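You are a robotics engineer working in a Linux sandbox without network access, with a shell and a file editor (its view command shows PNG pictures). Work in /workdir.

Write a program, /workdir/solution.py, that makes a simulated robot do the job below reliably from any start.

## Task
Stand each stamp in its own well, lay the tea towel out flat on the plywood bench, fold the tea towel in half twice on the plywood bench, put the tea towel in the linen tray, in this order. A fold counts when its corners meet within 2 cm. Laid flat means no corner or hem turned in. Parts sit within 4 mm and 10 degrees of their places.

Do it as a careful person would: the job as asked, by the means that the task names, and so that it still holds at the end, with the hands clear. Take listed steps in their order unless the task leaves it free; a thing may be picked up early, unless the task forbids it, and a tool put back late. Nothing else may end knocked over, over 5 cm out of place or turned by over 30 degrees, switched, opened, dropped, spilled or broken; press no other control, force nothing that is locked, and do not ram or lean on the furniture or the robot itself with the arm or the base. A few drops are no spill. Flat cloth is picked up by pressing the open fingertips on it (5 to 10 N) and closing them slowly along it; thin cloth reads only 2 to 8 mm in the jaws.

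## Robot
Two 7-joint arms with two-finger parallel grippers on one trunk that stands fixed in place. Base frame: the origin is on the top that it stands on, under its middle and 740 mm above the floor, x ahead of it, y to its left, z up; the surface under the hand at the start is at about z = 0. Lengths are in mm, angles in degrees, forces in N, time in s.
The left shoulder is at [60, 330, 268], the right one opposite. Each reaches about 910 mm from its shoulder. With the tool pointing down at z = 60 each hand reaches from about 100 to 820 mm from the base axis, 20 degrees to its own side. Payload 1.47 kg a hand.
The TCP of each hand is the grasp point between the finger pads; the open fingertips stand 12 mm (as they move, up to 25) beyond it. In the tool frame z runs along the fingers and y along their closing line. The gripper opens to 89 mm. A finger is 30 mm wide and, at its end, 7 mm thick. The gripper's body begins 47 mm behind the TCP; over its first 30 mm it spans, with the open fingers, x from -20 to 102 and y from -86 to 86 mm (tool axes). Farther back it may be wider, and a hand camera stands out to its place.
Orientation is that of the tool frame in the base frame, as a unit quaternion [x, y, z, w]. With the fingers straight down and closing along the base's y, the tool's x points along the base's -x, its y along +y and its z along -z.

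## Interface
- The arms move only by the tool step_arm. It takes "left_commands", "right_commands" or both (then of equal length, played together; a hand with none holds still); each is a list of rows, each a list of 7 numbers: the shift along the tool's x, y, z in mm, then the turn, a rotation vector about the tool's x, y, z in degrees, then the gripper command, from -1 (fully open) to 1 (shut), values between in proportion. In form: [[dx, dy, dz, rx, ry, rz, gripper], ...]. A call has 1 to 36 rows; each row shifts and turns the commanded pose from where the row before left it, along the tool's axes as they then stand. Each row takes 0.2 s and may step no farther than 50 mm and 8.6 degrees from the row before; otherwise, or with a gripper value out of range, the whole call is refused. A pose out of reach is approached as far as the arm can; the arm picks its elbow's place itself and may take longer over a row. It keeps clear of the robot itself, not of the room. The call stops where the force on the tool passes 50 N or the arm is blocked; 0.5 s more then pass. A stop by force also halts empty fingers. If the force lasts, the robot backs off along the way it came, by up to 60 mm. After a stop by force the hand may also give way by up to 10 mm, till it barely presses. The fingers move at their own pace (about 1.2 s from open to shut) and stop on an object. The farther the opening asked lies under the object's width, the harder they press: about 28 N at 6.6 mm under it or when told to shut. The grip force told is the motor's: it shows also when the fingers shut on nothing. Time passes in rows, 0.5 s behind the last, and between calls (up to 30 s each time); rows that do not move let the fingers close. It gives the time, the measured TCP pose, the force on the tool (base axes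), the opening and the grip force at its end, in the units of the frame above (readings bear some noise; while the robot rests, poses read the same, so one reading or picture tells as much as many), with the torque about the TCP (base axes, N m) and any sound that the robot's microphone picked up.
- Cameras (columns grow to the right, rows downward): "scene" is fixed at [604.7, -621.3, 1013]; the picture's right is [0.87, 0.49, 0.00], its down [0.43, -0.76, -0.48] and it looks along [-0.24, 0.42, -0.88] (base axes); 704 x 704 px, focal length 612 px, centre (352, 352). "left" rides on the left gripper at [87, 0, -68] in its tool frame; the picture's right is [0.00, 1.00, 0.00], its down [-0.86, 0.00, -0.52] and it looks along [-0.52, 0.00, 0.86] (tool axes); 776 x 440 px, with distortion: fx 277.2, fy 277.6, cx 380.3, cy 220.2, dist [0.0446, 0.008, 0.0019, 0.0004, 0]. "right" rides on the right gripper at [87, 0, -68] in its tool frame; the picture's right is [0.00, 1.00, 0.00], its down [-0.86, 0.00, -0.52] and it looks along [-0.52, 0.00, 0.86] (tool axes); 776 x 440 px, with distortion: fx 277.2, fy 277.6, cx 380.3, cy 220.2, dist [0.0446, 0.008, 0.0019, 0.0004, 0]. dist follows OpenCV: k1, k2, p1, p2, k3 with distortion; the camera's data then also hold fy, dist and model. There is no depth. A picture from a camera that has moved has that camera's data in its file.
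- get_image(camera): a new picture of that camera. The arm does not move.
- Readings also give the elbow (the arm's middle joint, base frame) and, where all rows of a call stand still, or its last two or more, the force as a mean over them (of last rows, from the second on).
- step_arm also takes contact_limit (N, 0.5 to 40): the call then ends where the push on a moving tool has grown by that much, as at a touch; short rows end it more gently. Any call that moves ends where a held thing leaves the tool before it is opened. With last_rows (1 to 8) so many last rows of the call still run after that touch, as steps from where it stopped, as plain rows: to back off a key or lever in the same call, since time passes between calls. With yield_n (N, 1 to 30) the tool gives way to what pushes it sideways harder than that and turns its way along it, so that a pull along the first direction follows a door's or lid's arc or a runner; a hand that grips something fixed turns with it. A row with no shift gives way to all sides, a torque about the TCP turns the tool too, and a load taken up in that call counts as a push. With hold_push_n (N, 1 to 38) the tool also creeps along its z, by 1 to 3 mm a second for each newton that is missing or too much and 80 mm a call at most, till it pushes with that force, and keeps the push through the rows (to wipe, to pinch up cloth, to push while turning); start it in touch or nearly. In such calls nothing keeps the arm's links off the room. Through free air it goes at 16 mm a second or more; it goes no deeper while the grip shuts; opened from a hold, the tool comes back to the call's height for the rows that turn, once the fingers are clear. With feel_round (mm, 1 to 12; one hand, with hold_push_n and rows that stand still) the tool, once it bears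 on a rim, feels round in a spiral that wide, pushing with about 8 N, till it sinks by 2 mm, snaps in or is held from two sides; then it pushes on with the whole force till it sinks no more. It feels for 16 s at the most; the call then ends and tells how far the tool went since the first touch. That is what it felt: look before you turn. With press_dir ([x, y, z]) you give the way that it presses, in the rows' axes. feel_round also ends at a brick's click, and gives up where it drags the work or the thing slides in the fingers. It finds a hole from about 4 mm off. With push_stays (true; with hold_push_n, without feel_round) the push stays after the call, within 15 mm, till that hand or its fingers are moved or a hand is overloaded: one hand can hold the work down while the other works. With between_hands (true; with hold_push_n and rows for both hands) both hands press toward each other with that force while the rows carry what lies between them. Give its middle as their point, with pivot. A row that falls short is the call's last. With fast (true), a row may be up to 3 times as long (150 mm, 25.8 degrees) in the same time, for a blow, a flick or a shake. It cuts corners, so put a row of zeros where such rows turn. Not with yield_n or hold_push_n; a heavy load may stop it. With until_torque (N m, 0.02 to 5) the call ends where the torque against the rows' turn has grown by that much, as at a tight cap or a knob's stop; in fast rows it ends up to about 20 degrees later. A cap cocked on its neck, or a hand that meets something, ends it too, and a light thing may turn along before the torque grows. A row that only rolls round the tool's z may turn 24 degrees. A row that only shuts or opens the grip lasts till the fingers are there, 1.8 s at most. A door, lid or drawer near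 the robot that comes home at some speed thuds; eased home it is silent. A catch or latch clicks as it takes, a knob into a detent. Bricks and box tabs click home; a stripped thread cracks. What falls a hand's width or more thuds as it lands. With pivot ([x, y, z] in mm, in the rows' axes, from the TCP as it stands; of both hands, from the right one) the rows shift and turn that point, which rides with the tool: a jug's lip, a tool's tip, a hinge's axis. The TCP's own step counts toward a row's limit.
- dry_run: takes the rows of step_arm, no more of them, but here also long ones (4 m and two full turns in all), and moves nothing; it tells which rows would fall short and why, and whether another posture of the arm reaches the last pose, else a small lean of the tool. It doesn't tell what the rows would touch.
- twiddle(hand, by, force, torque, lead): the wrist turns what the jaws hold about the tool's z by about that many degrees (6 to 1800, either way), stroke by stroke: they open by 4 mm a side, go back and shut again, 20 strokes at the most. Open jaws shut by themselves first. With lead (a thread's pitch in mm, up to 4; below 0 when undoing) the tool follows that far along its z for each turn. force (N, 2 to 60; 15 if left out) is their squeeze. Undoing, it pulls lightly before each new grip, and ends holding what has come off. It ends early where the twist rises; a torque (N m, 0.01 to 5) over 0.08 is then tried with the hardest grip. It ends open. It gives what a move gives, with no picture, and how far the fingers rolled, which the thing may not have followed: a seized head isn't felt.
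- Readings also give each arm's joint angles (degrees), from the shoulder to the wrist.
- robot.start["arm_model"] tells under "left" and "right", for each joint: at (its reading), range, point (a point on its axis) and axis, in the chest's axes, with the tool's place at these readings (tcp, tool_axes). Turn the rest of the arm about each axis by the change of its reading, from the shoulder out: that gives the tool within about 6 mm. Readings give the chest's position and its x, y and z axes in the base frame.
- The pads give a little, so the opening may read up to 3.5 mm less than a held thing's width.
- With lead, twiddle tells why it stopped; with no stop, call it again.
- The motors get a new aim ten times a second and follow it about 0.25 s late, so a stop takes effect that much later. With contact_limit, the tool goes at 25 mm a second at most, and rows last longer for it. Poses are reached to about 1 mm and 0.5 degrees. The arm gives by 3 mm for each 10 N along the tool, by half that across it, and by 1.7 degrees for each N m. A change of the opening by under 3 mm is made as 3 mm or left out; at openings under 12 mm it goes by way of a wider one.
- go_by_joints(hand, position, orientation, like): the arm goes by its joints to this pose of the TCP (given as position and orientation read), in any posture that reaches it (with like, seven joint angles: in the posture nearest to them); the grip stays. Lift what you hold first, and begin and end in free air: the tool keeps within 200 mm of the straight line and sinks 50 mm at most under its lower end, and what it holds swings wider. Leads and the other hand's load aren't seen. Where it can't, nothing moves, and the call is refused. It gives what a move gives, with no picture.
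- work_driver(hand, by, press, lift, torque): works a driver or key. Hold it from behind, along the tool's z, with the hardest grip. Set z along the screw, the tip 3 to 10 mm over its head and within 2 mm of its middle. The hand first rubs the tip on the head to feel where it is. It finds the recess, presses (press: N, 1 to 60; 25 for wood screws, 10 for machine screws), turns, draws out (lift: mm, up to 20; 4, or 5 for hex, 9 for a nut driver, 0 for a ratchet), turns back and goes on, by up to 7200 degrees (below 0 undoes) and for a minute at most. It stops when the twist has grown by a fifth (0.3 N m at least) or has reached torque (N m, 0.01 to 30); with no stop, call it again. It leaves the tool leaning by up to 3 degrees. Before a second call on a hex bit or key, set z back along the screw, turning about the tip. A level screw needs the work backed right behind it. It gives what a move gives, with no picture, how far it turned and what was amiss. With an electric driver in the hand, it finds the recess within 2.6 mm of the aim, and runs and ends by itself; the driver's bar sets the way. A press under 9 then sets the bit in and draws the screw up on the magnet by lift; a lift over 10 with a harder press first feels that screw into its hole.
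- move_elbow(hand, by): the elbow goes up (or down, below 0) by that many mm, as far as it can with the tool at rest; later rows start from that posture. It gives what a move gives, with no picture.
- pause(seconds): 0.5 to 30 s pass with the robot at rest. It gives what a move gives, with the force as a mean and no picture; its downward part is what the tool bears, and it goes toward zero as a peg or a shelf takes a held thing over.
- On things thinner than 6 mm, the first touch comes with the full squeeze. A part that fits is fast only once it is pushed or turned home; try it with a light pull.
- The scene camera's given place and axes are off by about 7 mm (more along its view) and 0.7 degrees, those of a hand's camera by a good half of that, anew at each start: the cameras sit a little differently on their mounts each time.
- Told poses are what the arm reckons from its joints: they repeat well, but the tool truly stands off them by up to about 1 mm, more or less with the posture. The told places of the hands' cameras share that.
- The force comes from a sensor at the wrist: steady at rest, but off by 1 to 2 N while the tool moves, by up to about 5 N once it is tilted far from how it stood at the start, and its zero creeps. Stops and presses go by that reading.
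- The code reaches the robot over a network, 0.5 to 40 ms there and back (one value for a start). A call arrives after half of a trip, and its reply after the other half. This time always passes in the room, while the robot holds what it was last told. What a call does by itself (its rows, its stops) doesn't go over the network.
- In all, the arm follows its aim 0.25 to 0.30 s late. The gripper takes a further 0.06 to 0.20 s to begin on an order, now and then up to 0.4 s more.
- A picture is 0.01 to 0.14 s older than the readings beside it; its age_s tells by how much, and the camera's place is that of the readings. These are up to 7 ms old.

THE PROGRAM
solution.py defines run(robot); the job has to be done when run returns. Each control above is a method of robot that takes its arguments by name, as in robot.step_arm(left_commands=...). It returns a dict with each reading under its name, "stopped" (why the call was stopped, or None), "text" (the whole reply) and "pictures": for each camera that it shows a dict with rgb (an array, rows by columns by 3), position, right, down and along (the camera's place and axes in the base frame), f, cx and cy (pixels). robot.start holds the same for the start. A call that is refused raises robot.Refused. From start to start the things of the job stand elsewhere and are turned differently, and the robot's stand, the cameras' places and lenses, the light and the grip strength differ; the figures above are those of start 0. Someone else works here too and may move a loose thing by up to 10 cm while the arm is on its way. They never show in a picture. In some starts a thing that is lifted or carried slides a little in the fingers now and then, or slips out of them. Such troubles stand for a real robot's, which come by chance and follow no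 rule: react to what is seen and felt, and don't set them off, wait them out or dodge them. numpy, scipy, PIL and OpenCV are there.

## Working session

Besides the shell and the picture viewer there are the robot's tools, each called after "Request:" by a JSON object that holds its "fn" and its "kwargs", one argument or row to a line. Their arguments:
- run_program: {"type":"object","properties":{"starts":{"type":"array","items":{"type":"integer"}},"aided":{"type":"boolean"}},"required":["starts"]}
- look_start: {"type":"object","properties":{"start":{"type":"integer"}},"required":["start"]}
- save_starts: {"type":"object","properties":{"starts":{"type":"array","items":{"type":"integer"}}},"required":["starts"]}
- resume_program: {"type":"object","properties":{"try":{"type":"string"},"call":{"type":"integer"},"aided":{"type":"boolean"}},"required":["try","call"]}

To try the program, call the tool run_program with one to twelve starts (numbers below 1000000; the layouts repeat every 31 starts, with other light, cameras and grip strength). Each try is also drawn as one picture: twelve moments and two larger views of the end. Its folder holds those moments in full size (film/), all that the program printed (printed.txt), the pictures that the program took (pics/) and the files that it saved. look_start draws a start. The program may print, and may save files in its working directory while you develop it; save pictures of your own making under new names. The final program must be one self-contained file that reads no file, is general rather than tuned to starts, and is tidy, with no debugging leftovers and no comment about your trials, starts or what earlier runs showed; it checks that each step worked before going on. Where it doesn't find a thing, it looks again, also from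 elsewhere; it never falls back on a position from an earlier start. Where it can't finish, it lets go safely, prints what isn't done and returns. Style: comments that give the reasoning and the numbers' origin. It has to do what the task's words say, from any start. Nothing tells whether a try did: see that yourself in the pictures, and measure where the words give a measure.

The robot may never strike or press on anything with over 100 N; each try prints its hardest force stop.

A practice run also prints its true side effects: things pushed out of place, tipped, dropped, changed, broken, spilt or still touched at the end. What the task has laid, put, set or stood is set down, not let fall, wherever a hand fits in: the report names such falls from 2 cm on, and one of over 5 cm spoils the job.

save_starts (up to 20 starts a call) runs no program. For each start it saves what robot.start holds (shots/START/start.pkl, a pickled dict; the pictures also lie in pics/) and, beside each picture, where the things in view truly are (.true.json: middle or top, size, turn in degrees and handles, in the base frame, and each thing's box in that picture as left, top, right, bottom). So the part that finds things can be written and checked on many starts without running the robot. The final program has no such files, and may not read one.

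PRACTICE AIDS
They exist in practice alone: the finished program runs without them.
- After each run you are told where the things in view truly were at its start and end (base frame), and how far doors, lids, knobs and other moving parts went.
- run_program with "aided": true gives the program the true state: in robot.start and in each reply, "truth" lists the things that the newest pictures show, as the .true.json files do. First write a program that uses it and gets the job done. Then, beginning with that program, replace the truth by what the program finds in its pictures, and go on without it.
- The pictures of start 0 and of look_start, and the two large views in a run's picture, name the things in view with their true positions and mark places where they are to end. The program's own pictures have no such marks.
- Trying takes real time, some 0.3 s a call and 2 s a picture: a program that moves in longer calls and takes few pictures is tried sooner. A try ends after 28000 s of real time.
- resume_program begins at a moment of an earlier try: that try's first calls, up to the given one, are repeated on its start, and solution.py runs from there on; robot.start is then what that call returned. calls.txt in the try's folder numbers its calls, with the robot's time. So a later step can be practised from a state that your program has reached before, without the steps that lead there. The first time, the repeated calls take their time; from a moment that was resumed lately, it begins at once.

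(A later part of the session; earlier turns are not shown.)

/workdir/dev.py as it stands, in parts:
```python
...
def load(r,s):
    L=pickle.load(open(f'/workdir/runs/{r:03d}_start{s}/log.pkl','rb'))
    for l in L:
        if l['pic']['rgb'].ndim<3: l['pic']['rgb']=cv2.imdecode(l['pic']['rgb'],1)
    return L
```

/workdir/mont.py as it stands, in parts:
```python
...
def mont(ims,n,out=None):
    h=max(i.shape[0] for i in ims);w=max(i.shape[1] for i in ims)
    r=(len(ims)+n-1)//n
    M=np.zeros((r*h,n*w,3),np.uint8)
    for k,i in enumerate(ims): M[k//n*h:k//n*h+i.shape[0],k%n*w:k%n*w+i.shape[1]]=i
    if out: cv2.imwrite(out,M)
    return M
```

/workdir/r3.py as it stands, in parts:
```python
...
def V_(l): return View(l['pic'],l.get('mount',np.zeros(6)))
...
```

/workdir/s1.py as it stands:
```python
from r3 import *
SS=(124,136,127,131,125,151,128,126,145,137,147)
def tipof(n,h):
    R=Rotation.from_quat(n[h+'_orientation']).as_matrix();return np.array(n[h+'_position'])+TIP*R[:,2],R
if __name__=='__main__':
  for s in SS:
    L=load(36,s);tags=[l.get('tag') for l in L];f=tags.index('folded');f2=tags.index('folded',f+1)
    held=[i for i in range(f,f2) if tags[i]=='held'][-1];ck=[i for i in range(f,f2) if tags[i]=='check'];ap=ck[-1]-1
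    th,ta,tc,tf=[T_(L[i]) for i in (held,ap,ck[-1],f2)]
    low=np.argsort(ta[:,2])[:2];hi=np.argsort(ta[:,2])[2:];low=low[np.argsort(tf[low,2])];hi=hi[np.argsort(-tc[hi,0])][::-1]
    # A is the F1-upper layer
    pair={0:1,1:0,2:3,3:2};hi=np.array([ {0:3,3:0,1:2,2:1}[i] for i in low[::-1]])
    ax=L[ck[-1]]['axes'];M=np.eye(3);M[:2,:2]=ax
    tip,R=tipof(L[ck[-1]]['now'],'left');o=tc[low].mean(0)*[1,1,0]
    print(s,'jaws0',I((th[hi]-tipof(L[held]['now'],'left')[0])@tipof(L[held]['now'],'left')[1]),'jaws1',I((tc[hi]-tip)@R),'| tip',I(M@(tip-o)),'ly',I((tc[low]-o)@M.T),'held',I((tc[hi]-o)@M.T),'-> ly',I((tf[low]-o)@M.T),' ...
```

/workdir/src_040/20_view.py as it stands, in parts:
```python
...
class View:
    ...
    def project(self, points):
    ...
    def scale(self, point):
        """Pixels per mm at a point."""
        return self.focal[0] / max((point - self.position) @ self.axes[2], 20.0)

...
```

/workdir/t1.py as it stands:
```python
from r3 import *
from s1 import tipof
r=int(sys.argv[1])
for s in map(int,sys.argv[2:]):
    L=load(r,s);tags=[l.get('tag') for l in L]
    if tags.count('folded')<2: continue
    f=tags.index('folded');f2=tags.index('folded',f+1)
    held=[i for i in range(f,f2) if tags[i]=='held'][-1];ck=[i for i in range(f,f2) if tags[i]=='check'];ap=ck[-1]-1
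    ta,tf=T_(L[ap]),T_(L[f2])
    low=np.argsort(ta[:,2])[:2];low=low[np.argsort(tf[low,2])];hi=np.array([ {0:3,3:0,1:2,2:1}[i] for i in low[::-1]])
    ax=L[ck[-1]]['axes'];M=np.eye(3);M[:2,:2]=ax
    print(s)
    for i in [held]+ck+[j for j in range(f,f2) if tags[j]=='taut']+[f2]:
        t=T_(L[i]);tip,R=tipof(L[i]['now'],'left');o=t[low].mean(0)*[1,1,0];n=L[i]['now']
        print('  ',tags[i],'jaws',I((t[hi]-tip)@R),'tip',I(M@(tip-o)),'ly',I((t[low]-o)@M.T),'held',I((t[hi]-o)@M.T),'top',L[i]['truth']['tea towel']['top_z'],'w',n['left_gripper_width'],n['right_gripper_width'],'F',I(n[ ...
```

```bash
cd /workdir; python3 t1.py 040 66 80 84 62 111 115 88 119 98 63 94 67; cat t2.py; python3 t2.py 040 66 80 84 115 88
```

```text
66
   held jaws [[-2,-1,-36],[1,-2,-23]] tip [-303,-39,3] ly [[-1,3,1],[1,-3,6]] held [[-303,-9,22],[-305,-19,14]] top 22.0 w 3.1 2.7 F [2,-4,4] [0,3,1]
   check jaws [[-5,1,-37],[2,0,-24]] tip [-27,-27,34] ly [[-1,3,1],[1,-3,6]] held [[-29,3,56],[-27,-11,52]] top 56.0 w 2.3 2.7 F [1,-13,1] [0,12,0]
   check jaws [[-5,0,-37],[2,1,-24]] tip [-37,-25,33] ly [[-1,3,1],[1,-3,6]] held [[-40,4,55],[-37,-9,51]] top 55.0 w 2.3 2.7 F [1,-15,1] [0,13,0]
   check jaws [[-5,1,-36],[2,1,-23]] tip [-51,-25,33] ly [[-1,3,1],[1,-3,6]] held [[-53,4,55],[-51,-10,51]] top 55.0 w 2.3 2.7 F [2,-16,1] [0,14,1]
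   taut jaws [[-33,-9,-36],[-16,-1,-21]] tip [-1,-30,24] ly [[-1,3,1],[1,-3,6]] held [[-15,17,27],[-4,-5,28]] top 40.0 w 38.0 38.4 F [0,-1,0] [0,0,0]
   folded jaws [[-91,-43,56],[-91,-77,69]] tip [-5,0,125] ly [[-1,3,1],[1,-3,6]] held [[-59,21,25],[-92,7,18]] top 36.0 w 38.0 38.4 F [0,-1,0] [0,0,0]
80
   held jaws [[-4,0,-31],[-4,0,-19]] tip [-300,70,1] ly [[2,2,1],[-2,-2,5]] held [[-290,93,19],[-292,84,12]] top 19.0 w 2.3 2.3 F [0,-4,2] [2,4,3]
   check jaws [[-7,-1,-31],[-3,-1,-20]] tip [-30,-22,35] ly [[2,2,1],[-2,-2,5]] held [[-24,4,52],[-26,-7,47]] top 52.0 w 2.3 2.3 F [-1,-16,3] [1,16,1]
   check jaws [[-7,0,-31],[-2,0,-19]] tip [-41,-18,33] ly [[2,2,1],[-2,-2,5]] held [[-36,8,49],[-38,-4,45]] top 49.0 w 2.3 2.3 F [-2,-17,1] [2,17,0]
   check jaws [[-7,0,-31],[-2,-1,-20]] tip [-46,-20,33] ly [[2,3,1],[-2,-3,5]] held [[-41,7,50],[-43,-4,45]] top 50.0 w 2.3 2.3 F [-4,-19,1] [4,18,0]
   check jaws [[-6,0,-31],[-2,-1,-20]] tip [-48,-22,32] ly [[2,3,1],[-2,-3,5]] held [[-43,4,50],[-46,-7,45]] top 50.0 w 2.3 2.3 F [-5,-20,1] [5,19,0]
   taut jaws [[-17,-13,-6],[-13,-88,17]] tip [3,-25,24] ly [[1,3,1],[-1,-3,5]] held [[-7,-6,17],[-85,-9,9]] top 36.0 w 37.6 37.6 F [0,0,0] [0,0,0]
   folded jaws [[-75,99,64],[-55,-3,84]] tip [-71,9,106] ly [[1,3,1],[-1,-3,4]] held [[20,-2,1],[-85,-9,9]] top 33.0 w 37.6 37.6 F [0,0,0] [0,0,0]
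84
   held jaws [[-2,1,-26],[-2,0,-19]] tip [-307,25,0] ly [[0,2,1],[0,-2,9]] held [[-303,45,16],[-304,39,11]] top 17.0 w 2.3 2.3 F [2,-2,2] [0,2,4]
   check jaws [[-4,-1,-27],[-1,0,-19]] tip [-29,-20,33] ly [[1,3,1],[-1,-3,9]] held [[-28,2,49],[-28,-6,46]] top 50.0 w 2.3 2.3 F [0,-11,0] [0,11,2]
   check jaws [[-4,0,-27],[-2,-1,-19]] tip [-39,-18,33] ly [[1,2,1],[-1,-2,9]] held [[-38,4,49],[-39,-4,45]] top 50.0 w 2.3 2.3 F [0,-13,0] [1,13,1]
   check jaws [[-3,0,-27],[-1,-1,-18]] tip [-51,-18,33] ly [[1,2,1],[-1,-2,9]] held [[-50,3,49],[-51,-5,45]] top 50.0 w 2.3 2.3 F [-1,-14,0] [2,14,1]
   taut jaws [[-14,-12,1],[-21,-85,12]] tip [-1,-16,24] ly [[1,3,1],[-1,-3,9]] held [[-13,-7,15],[-87,-5,8]] top 36.0 w 37.6 38.0 F [1,0,0] [0,0,1]
   folded jaws [[-73,-53,96],[-70,-70,104]] tip [-6,15,126] ly [[1,3,1],[-1,-3,9]] held [[-69,4,11],[-86,-3,8]] top 33.0 w 37.6 38.0 F [0,0,0] [0,0,1]
62
   held jaws [[-6,0,-34],[-6,-1,-25]] tip [-306,-7,0] ly [[4,1,1],[-4,-1,7]] held [[-299,21,20],[-299,14,14]] top 20.0 w 2.4 2.4 F [0,-3,0] [2,0,0]
   check jaws [[-9,-1,-35],[-6,-1,-25]] tip [-27,-26,34] ly [[4,1,1],[-4,-1,7]] held [[-29,5,52],[-28,-4,47]] top 52.0 w 2.4 2.4 F [-1,-14,-1] [2,11,-1]
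   taut jaws [[-42,-13,-15],[-38,-31,-13]] tip [25,-24,24] ly [[3,1,1],[-3,-1,3]] held [[9,15,7],[-9,11,9]] top 41.0 w 38.1 37.6 F [0,0,-1] [1,-3,-1]
   folded jaws [[-83,67,79],[-79,50,81]] tip [-50,10,126] ly [[3,1,1],[-3,-1,3]] held [[9,15,7],[-9,11,9]] top 41.0 w 38.1 37.6 F [0,0,-1] [1,-3,-1]
111
   held jaws [[-4,0,-31],[-9,0,-22]] tip [-306,-4,0] ly [[1,0,1],[-1,0,3]] held [[-302,21,18],[-297,14,13]] top 20.0 w 2.5 2.5 F [1,-3,-1] [-2,2,0]
   check jaws [[-5,0,-32],[-6,-1,-22]] tip [-26,-27,34] ly [[2,0,1],[-2,0,3]] held [[-26,0,52],[-27,-7,45]] top 52.0 w 2.5 2.5 F [1,-16,-1] [-2,14,-1]
   taut jaws [[-40,-13,-10],[-33,-32,-10]] tip [26,-25,24] ly [[2,1,1],[-2,-1,3]] held [[10,11,4],[-8,4,10]] top 28.0 w 37.6 38.4 F [1,0,-1] [-2,-1,-2]
   folded jaws [[-84,73,43],[-77,54,44]] tip [-54,-22,99] ly [[2,1,1],[-2,-1,3]] held [[10,11,4],[-8,4,10]] top 28.0 w 37.6 38.4 F [1,0,-1] [-2,-2,-2]
115
   held jaws [[-11,0,-35],[-13,-1,-29]] tip [-313,-10,1] ly [[2,3,1],[-2,-3,4]] held [[-302,19,21],[-300,14,17]] top 23.0 w 2.4 2.4 F [1,-3,1] [0,3,1]
   check jaws [[-14,0,-34],[-14,-1,-29]] tip [-29,-23,33] ly [[2,3,1],[-2,-3,3]] held [[-32,11,47],[-33,7,44]] top 47.0 w 2.4 2.4 F [0,-11,0] [0,11,1]
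   check jaws [[-14,0,-33],[-13,-1,-29]] tip [-24,-22,33] ly [[2,3,1],[-2,-3,4]] held [[-27,11,47],[-28,8,45]] top 47.0 w 2.4 2.4 F [0,-11,0] [0,11,0]
   taut jaws [[-37,-6,-3],[-33,-32,-11]] tip [27,-23,25] ly [[2,3,1],[-2,-3,3]] held [[18,5,1],[-8,6,11]] top 28.0 w 37.5 38.1 F [0,0,0] [0,0,0]
   folded jaws [[-82,34,91],[-78,7,83]] tip [-6,9,125] ly [[2,3,1],[-2,-3,3]] held [[18,5,1],[-8,6,11]] top 28.0 w 37.5 38.1 F [0,0,0] [0,1,0]
88
   held jaws [[-3,0,-30],[-2,-1,-19]] tip [-307,-7,2] ly [[1,0,1],[-1,0,4]] held [[-303,18,19],[-304,9,12]] top 21.0 w 2.3 2.3 F [1,-3,1] [2,4,3]
   check jaws [[-5,0,-32],[-1,0,-19]] tip [-22,-30,34] ly [[2,0,1],[-2,0,4]] held [[-23,-3,52],[-22,-16,46]] top 52.0 w 2.3 2.3 F [0,-14,0] [1,14,1]
   taut jaws [[-28,-4,-1],[-20,-21,4]] tip [29,-26,23] ly [[2,0,1],[-2,0,4]] held [[22,-6,5],[6,-16,8]] top 22.0 w 38.0 38.0 F [0,0,0] [0,0,0]
   folded jaws [[-69,79,93],[-61,62,98]] tip [-48,7,125] ly [[2,0,1],[-2,0,4]] held [[22,-6,5],[6,-16,8]] top 22.0 w 38.0 38.0 F [0,0,0] [0,0,0]
119
   held jaws [[-12,1,-33],[-15,1,-24]] tip [-307,2,1] ly [[1,1,1],[-1,-1,6]] held [[-294,28,20],[-291,21,15]] top 30.0 w 2.4 2.4 F [1,-4,1] [1,2,0]
   check jaws [[-15,0,-30],[-16,-1,-21]] tip [-24,-28,34] ly [[2,1,1],[-2,-1,7]] held [[-26,4,44],[-28,-2,37]] top 46.0 w 2.4 2.4 F [0,-13,1] [1,12,-1]
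   taut jaws [[-37,-11,-7],[-31,-24,-5]] tip [28,-29,24] ly [[1,1,1],[-1,-1,3]] held [[15,2,4],[2,-4,8]] top 26.0 w 38.0 37.6 F [0,0,0] [0,-1,0]
   folded jaws [[-77,70,88],[-72,56,89]] tip [-46,6,125] ly [[1,1,1],[-1,-1,3]] held [[15,2,4],[2,-4,8]] top 26.0 w 38.0 37.6 F [0,0,0] [0,-1,-1]
98
   held jaws [[-5,1,-26],[-4,0,-27]] tip [-306,-23,0] ly [[0,0,1],[0,0,2]] held [[-302,-2,15],[-303,-1,15]] top 23.0 w 2.3 2.3 F [-1,-3,0] [1,3,0]
   check jaws [[-7,0,-26],[-4,-1,-27]] tip [-25,-27,34] ly [[0,-1,1],[0,1,2]] held [[-27,-3,47],[-27,-5,50]] top 50.0 w 2.3 2.3 F [0,-15,-1] [0,14,0]
   taut jaws [[-45,-13,-13],[-39,-30,-22]] tip [26,-25,24] ly [[0,-1,1],[0,1,3]] held [[6,14,3],[-10,14,15]] top 20.0 w 38.0 37.6 F [-1,0,-1] [1,0,0]
   folded jaws [[-86,65,80],[-80,49,72]] tip [-50,3,125] ly [[0,-1,1],[0,1,3]] held [[6,14,3],[-10,14,15]] top 24.0 w 38.0 37.6 F [-1,0,0] [1,0,-1]
63
   held jaws [[-7,1,-23],[3,-1,-21]] tip [-305,-55,3] ly [[-4,-2,1],[4,2,2]] held [[-300,-36,17],[-310,-38,15]] top 19.0 w 2.8 2.8 F [0,-2,4] [0,2,4]
   check jaws [[-8,0,-23],[5,-1,-21]] tip [-28,-31,32] ly [[-4,-2,1],[4,2,1]] held [[-31,-9,43],[-28,-19,51]] top 54.0 w 2.4 2.4 F [0,-11,1] [-1,12,1]
   taut jaws [[-42,-20,-13],[-39,-18,-12]] tip [24,-33,23] ly [[-5,-2,1],[5,2,2]] held [[-3,3,5],[0,0,6]] top 22.0 w 37.7 37.7 F [0,0,0] [-1,0,1]
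   folded jaws [[-89,13,80],[-86,15,82]] tip [-6,-4,125] ly [[-5,-2,1],[5,2,2]] held [[-3,3,5],[0,0,6]] top 22.0 w 37.7 37.7 F [0,0,0] [0,0,1]
94
   held jaws [[-2,1,-24],[-5,2,-25]] tip [-290,-118,2] ly [[2,3,2],[-2,-3,1]] held [[-293,-99,16],[-290,-98,17]] top 17.0 w 2.4 2.8 F [2,-4,3] [3,5,-1]
   check jaws [[0,-1,-24],[-6,0,-25]] tip [-30,-33,31] ly [[4,3,1],[-4,-3,1]] held [[-35,-17,48],[-38,-12,44]] top 48.0 w 2.4 2.8 F [2,-8,0] [2,10,-1]
   check jaws [[0,-1,-24],[-6,0,-25]] tip [-23,-29,32] ly [[4,3,2],[-4,-3,1]] held [[-28,-12,49],[-30,-8,45]] top 49.0 w 2.4 2.8 F [2,-7,0] [0,9,-1]
   taut jaws [[-36,-15,-11],[-38,-14,-9]] tip [29,-29,24] ly [[5,2,1],[-5,-2,1]] held [[2,-4,7],[3,-3,5]] top 22.0 w 38.5 38.5 F [1,-1,0] [2,2,-1]
   folded jaws [[-79,46,84],[-80,47,85]] tip [-34,-15,125] ly [[5,2,1],[-5,-2,1]] held [[2,-4,7],[3,-3,5]] top 22.0 w 38.5 38.5 F [1,-1,0] [2,2,-1]
67
   held jaws [[-5,0,-23],[-9,-1,-26]] tip [-289,-118,3] ly [[1,-3,1],[-1,3,5]] held [[-290,-99,16],[-287,-94,17]] top 20.0 w 2.3 2.6 F [-1,-3,4] [1,1,1]
   check jaws [[-7,1,-23],[-7,0,-26]] tip [-33,-35,33] ly [[-1,-4,1],[1,4,4]] held [[-39,-15,44],[-41,-12,46]] top 46.0 w 2.3 2.6 F [1,-9,0] [0,7,1]
   check jaws [[-7,0,-23],[-8,-1,-26]] tip [-30,-29,33] ly [[-2,-4,1],[2,4,5]] held [[-37,-10,44],[-39,-7,46]] top 46.0 w 2.3 2.6 F [2,-9,0] [-2,7,1]
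   taut jaws [[-34,3,-3],[-34,-13,-9]] tip [23,-28,24] ly [[-2,-4,1],[2,4,4]] held [[14,-3,3],[-1,-4,8]] top 20.0 w 37.6 38.0 F [0,-1,0] [0,-1,1]
   folded jaws [[-73,88,91],[-73,73,85]] tip [-64,-20,125] ly [[-2,-4,1],[2,4,4]] held [[14,-3,3],[-1,-4,8]] top 20.0 w 37.6 38.0 F [0,-1,0] [1,-1,0]
from r3 import *
ims=[];r=int(sys.argv[1])
for s in map(int,sys.argv[2:]):
    L=load(r,s);tags=[l.get('tag') for l in L];f=tags.index('folded');f2=tags.index('folded',f+1)
    ck=[i for i in range(f,f2) if tags[i]=='check']
    for i in (ck[0]-1,ck[0],f2-1,f2):
        l=L[i];im=np.ascontiguousarray(l['pic']['rgb'][...,::-1]);v=V_(l);t=l['truth']['tea towel'];c=np.array(t['centre'],float)
        m=v.project(c[None])[0];w=max(175*v.scale(c),110) if l['cam']=='scene' else 300
        if l['cam']!='scene': m=np.array([388,220])
        M=np.array([[240/w,0,240-m[0]*240/w],[0,240/w,180-m[1]*240/w]]);im=cv2.warpAffine(im,M,(480,360),flags=cv2.INTER_CUBIC).astype(np.float32)
        im=np.uint8(np.clip(im+1.5*(im-cv2.GaussianBlur(im,(0,0),8))-25,0,255))
        cv2.putText(im,'%s %s'%(s,tags[i]),(3,14),0,.5,(255,0,0));ims.append(im)
mont(ims,4,'v/a.jpg')
```

View /workdir/v/a.jpg

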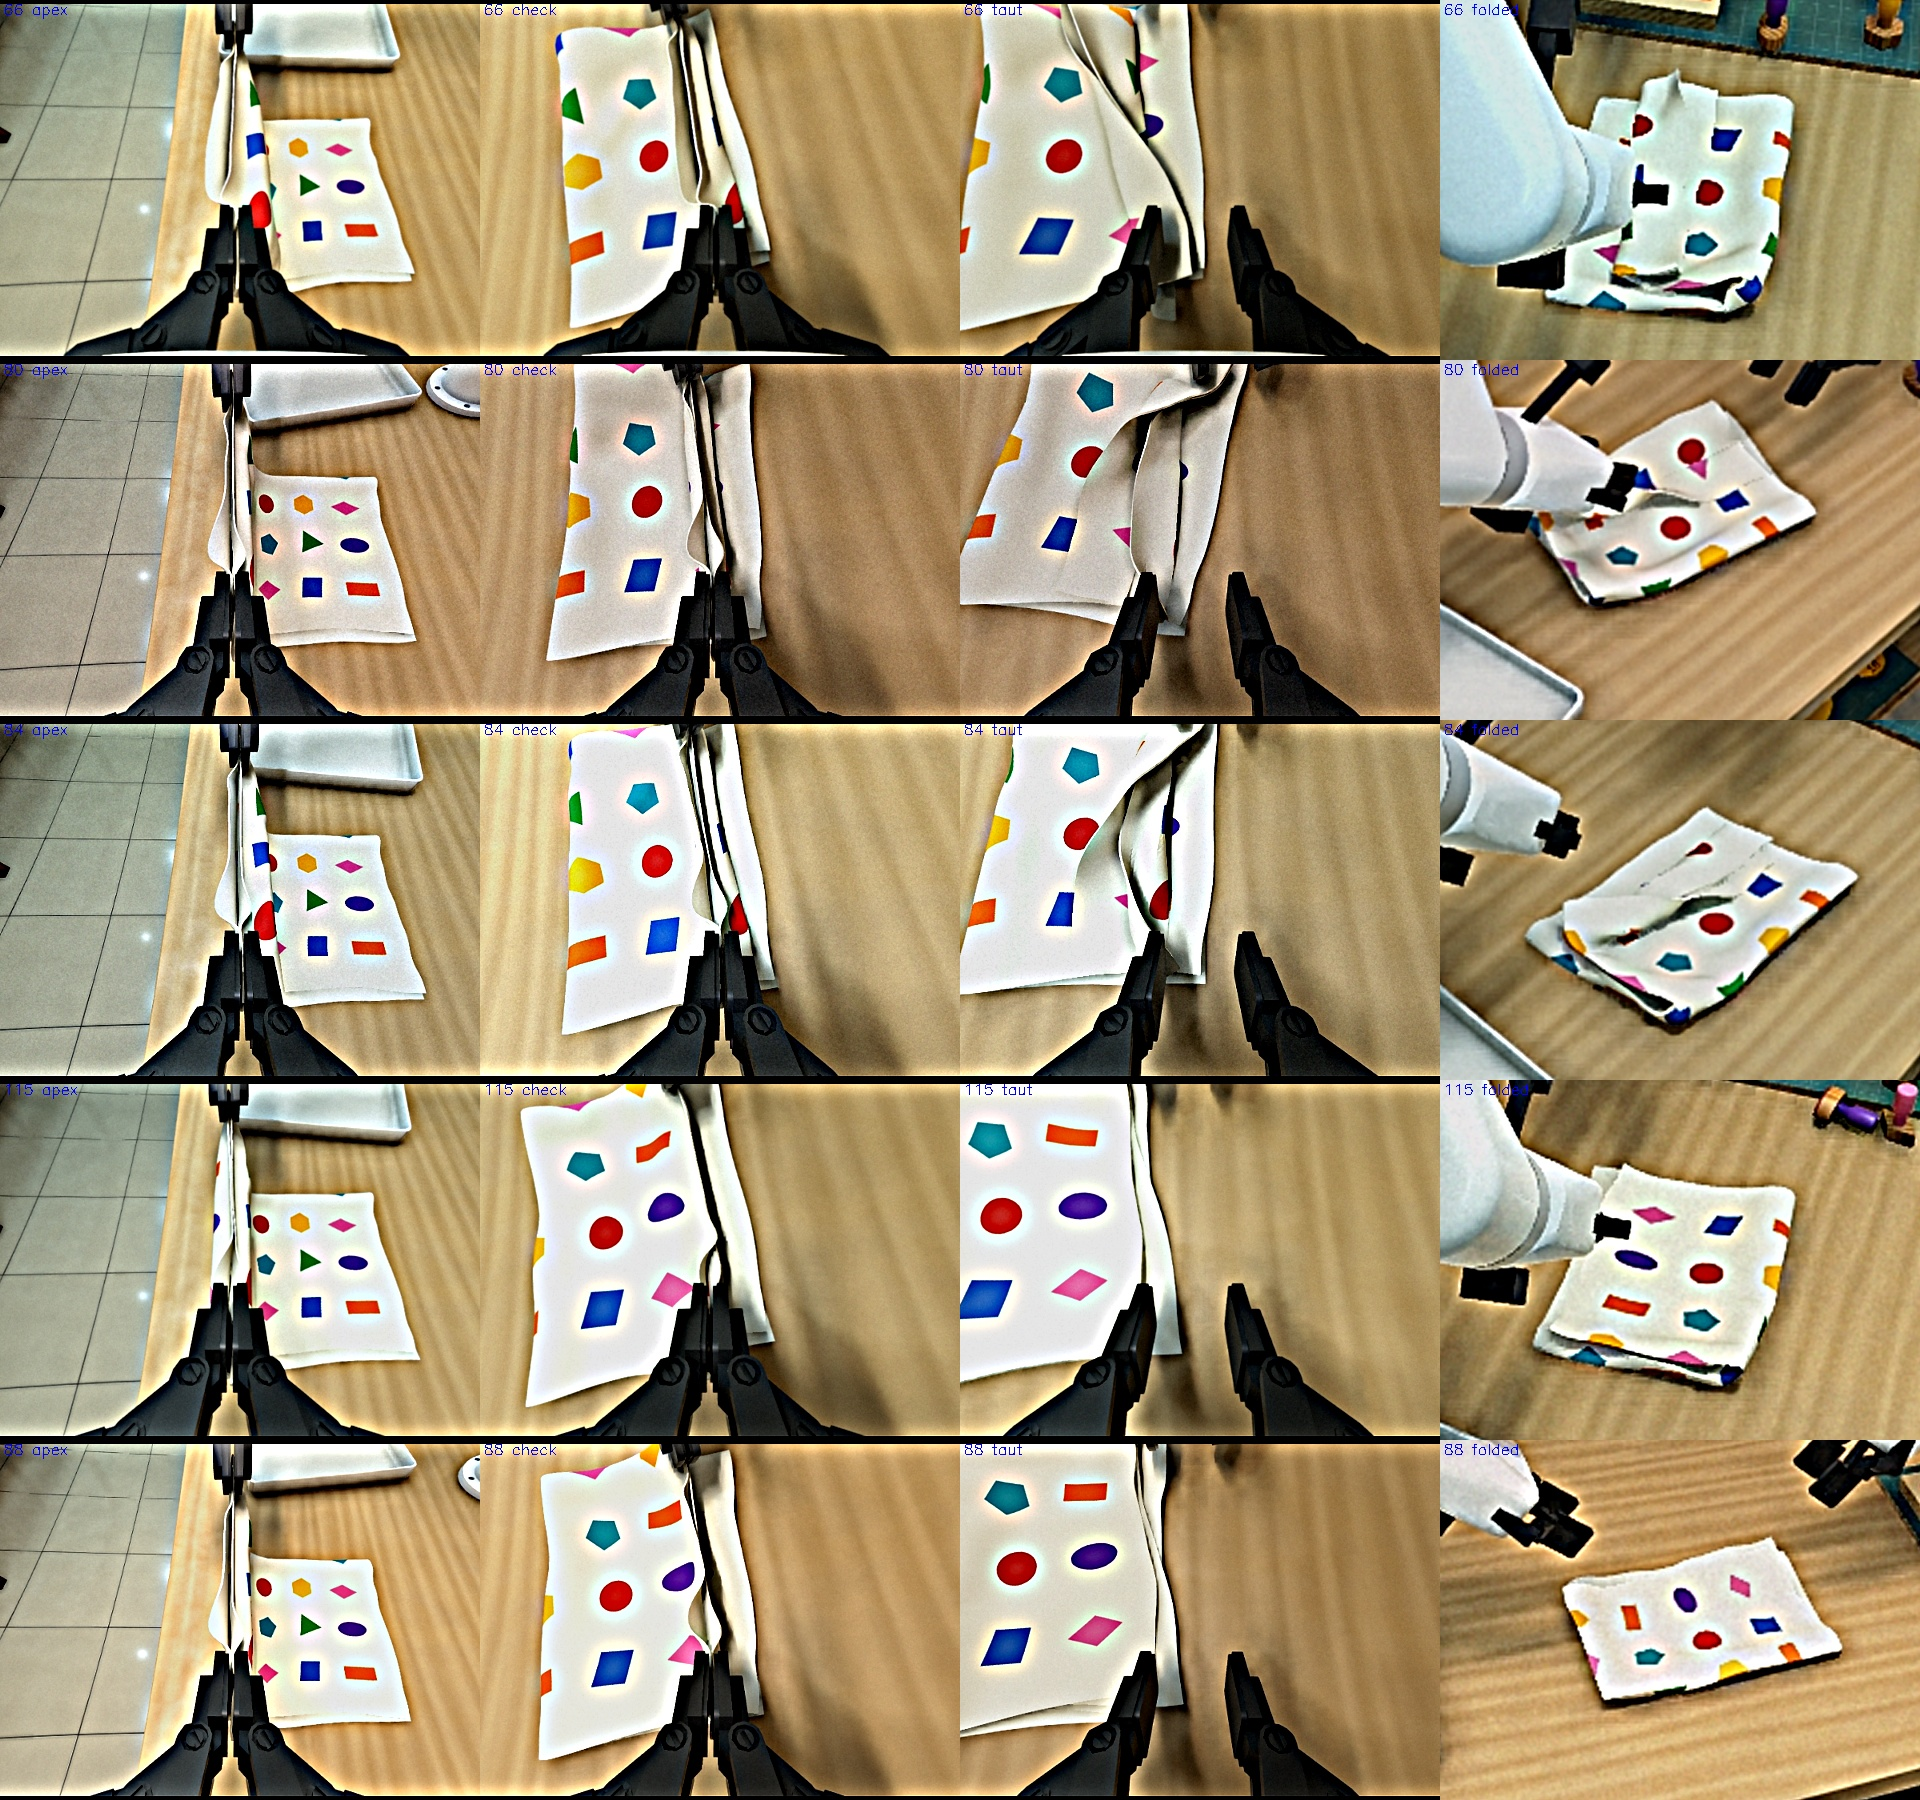

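```bash
cd /workdir && cat > t4.py <<'E'
from r3 import *
ims=[]
for a in sys.argv[1:]:
    r,s=map(int,a.split(':'))
    L=load(r,s);tags=[l.get('tag') for l in L];f=tags.index('folded');f2=tags.index('folded',f+1)
    ck=[i for i in range(f,f2) if tags[i]=='check']
    last=lambda t:[i for i in range(f,ck[0]) if tags[i]==t][-1]
    for i in (last('F1'),last('out'),last('held'),ck[0]-1):
        l=L[i];im=np.ascontiguousarray(l['pic']['rgb'][...,::-1]);v=V_(l);t=l['truth']['tea towel'];c=np.array(t['centre'],float)
        if tags[i]=='held': c=c+[110,0,0]
        m=v.project(c[None])[0];w=max((150 if tags[i]=='held' else 240)*v.scale(c),80)
        if tags[i]=='apex': m=np.array([388,170]);w=130
        if tags[i]=='out': m=np.array([420,220]);w=260
        M=np.array([[240/w,0,240-m[0]*240/w],[0,240/w,180-m[1]*240/w]]);im=cv2.warpAffine(im,M,(480,360),flags=cv2.INTER_CUBIC).astype(np.float32)
        im=np.uint8(np.clip(im+3*(im-cv2.GaussianBlur(im,(0,0),10))-45,0,255))
        cv2.putText(im,'%s %s'%(s,tags[i]),(3,14),0,.5,(255,0,0));ims.append(im)
mont(ims,4,'v/a.jpg')
E
python3 t4.py 40:66 40:84 40:80 40:115 40:111; for s in 66 84 80 115 111 62 88 119 98 63 94 67; do echo $s; grep -E "EXP out|EXP jaws|EXP hold" runs/040_start$s/notes.txt | awk '/EXP out/{n++} {a[n]=a[n] "  " $0} END{print a[3]; if (n>4) print a[4]}' | cut -c1-250; done
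```

```text
66
  EXP out 12 13 [[1,-2],[-4,-4]] true [[0,0],[5,218]]  EXP jaws l 3.1 [[-2,1,-35],[1,0,-23]]  EXP jaws r 2.7 []  EXP hold [3.1, 2.7]  EXP hold [2.3, 2.7]  EXP hold [2.3, 2.7]  EXP hold [2.3, 2.7]  EXP hold [2.3, 2.7]  EXP hold [2.3, 2.7]  EXP hold [2
84
  EXP out 13 14 [[1,-1],[-1,-1]] true [[-5,3],[-4,214]]  EXP jaws l 2.3 [[-2,1,-26],[-2,1,-18]]  EXP jaws r 2.3 []  EXP hold [2.3, 2.3]  EXP hold [2.3, 2.3]  EXP hold [2.3, 2.3]  EXP hold [2.3, 2.3]  EXP hold [2.3, 2.3]  EXP hold [2.3, 2.3]  EXP hold
80
  EXP out 13 14 [[3,-1],[-1,0]] true [[-7,-4],[-3,211]]  EXP jaws l 2.3 [[-4,2,-30],[-4,1,-19]]  EXP jaws r 2.3 []  EXP hold [2.3, 2.3]  EXP hold [2.3, 2.3]  EXP hold [2.3, 2.3]  EXP hold [2.3, 2.3]  EXP hold [2.3, 2.3]  EXP hold [2.3, 2.3]  EXP hold
115
  EXP out 13 14 [[2,-2],[-2,-1]] true [[-5,6],[-3,218]]  EXP jaws l 2.4 [[-10,1,-35],[-12,0,-29]]  EXP jaws r 2.4 []  EXP hold [2.4, 2.4]  EXP hold [2.4, 2.4]  EXP hold [2.4, 2.4]  EXP hold [2.4, 2.4]  EXP hold [2.4, 2.4]
111
  EXP out 13 14 [[2,-1],[-2,-1]] true [[-5,5],[-7,214]]  EXP jaws l 2.5 [[-4,1,-29],[-9,1,-21]]  EXP jaws r 2.5 []  EXP hold [2.5, 2.5]  EXP hold [2.5, 2.5]  EXP hold [2.5, 2.5]
62
  EXP out 12 13 [[1,-2],[-3,-3]] true [[-2,1],[3,216]]  EXP jaws l 2.4 [[-7,1,-33],[-7,0,-24]]  EXP jaws r 2.4 []  EXP hold [2.4, 2.4]  EXP hold [2.4, 2.4]  EXP hold [2.4, 2.4]
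88
  EXP out 13 14 [[3,-3],[-2,-2]] true [[-6,-3],[0,211]]  EXP jaws l 2.3 [[-3,1,-30],[-2,1,-19]]  EXP jaws r 2.3 []  EXP hold [2.3, 2.3]  EXP hold [2.3, 2.3]  EXP hold [2.3, 2.3]
119
  EXP out 13 14 [[-2,1],[-2,2]] true [[-7,3],[-11,214]]  EXP jaws l 2.4 [[-12,2,-32],[-15,2,-23]]  EXP jaws r 2.4 []  EXP hold [2.4, 2.4]  EXP hold [2.4, 2.4]  EXP hold [2.4, 2.4]
98
  EXP out 18 20 [[-1,-3],[-2,-1]] true [[-1,-1],[1,3]]  EXP jaws l 2.1 [[6,2,-20]]  EXP jaws r 2.1 [[4,0,-19]]  EXP hold [2.1, 2.1]  EXP hold [2.1, 2.1]  EXP hold [2.1, 2.1]  EXP hold [2.1, 2.1]  EXP hold [2.1, 2.1]  EXP hold [2.1, 2.1]
  EXP out 12 14 [[-1,1],[-2,1]] true [[-1,1],[-1,218]]  EXP jaws l 2.3 [[-4,1,-26],[-5,1,-25]]  EXP jaws r 2.3 []  EXP hold [2.3, 2.3]  EXP hold [2.3, 2.3]  EXP hold [2.3, 2.3]
63
  EXP out 13 13 [[3,1],[2,1]] true [[2,-2],[3,212]]  EXP jaws l 2.8 [[4,2,-21],[-6,3,-23]]  EXP jaws r 2.8 []  EXP hold [2.8, 2.8]  EXP hold [2.4, 2.4]  EXP hold [2.4, 2.4]
94
  EXP out 11 12 [[0,0],[-3,-2]] true [[1,-2],[0,214]]  EXP jaws l 2.4 [[-2,2,-23],[-5,3,-24]]  EXP jaws r 2.8 []  EXP hold [2.4, 2.8]  EXP hold [2.4, 2.8]  EXP hold [2.4, 2.8]  EXP hold [2.4, 2.8]  EXP hold [2.4, 2.8]
67
  EXP out 11 12 [[-3,2],[-4,-1]] true [[-3,-3],[-2,214]]  EXP jaws l 2.3 [[-9,1,-26],[-5,3,-22]]  EXP jaws r 2.6 []  EXP hold [2.3, 2.6]  EXP hold [2.3, 2.6]  EXP hold [2.3, 2.6]  EXP hold [2.3, 2.6]  EXP hold [2.3, 2.6]
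```

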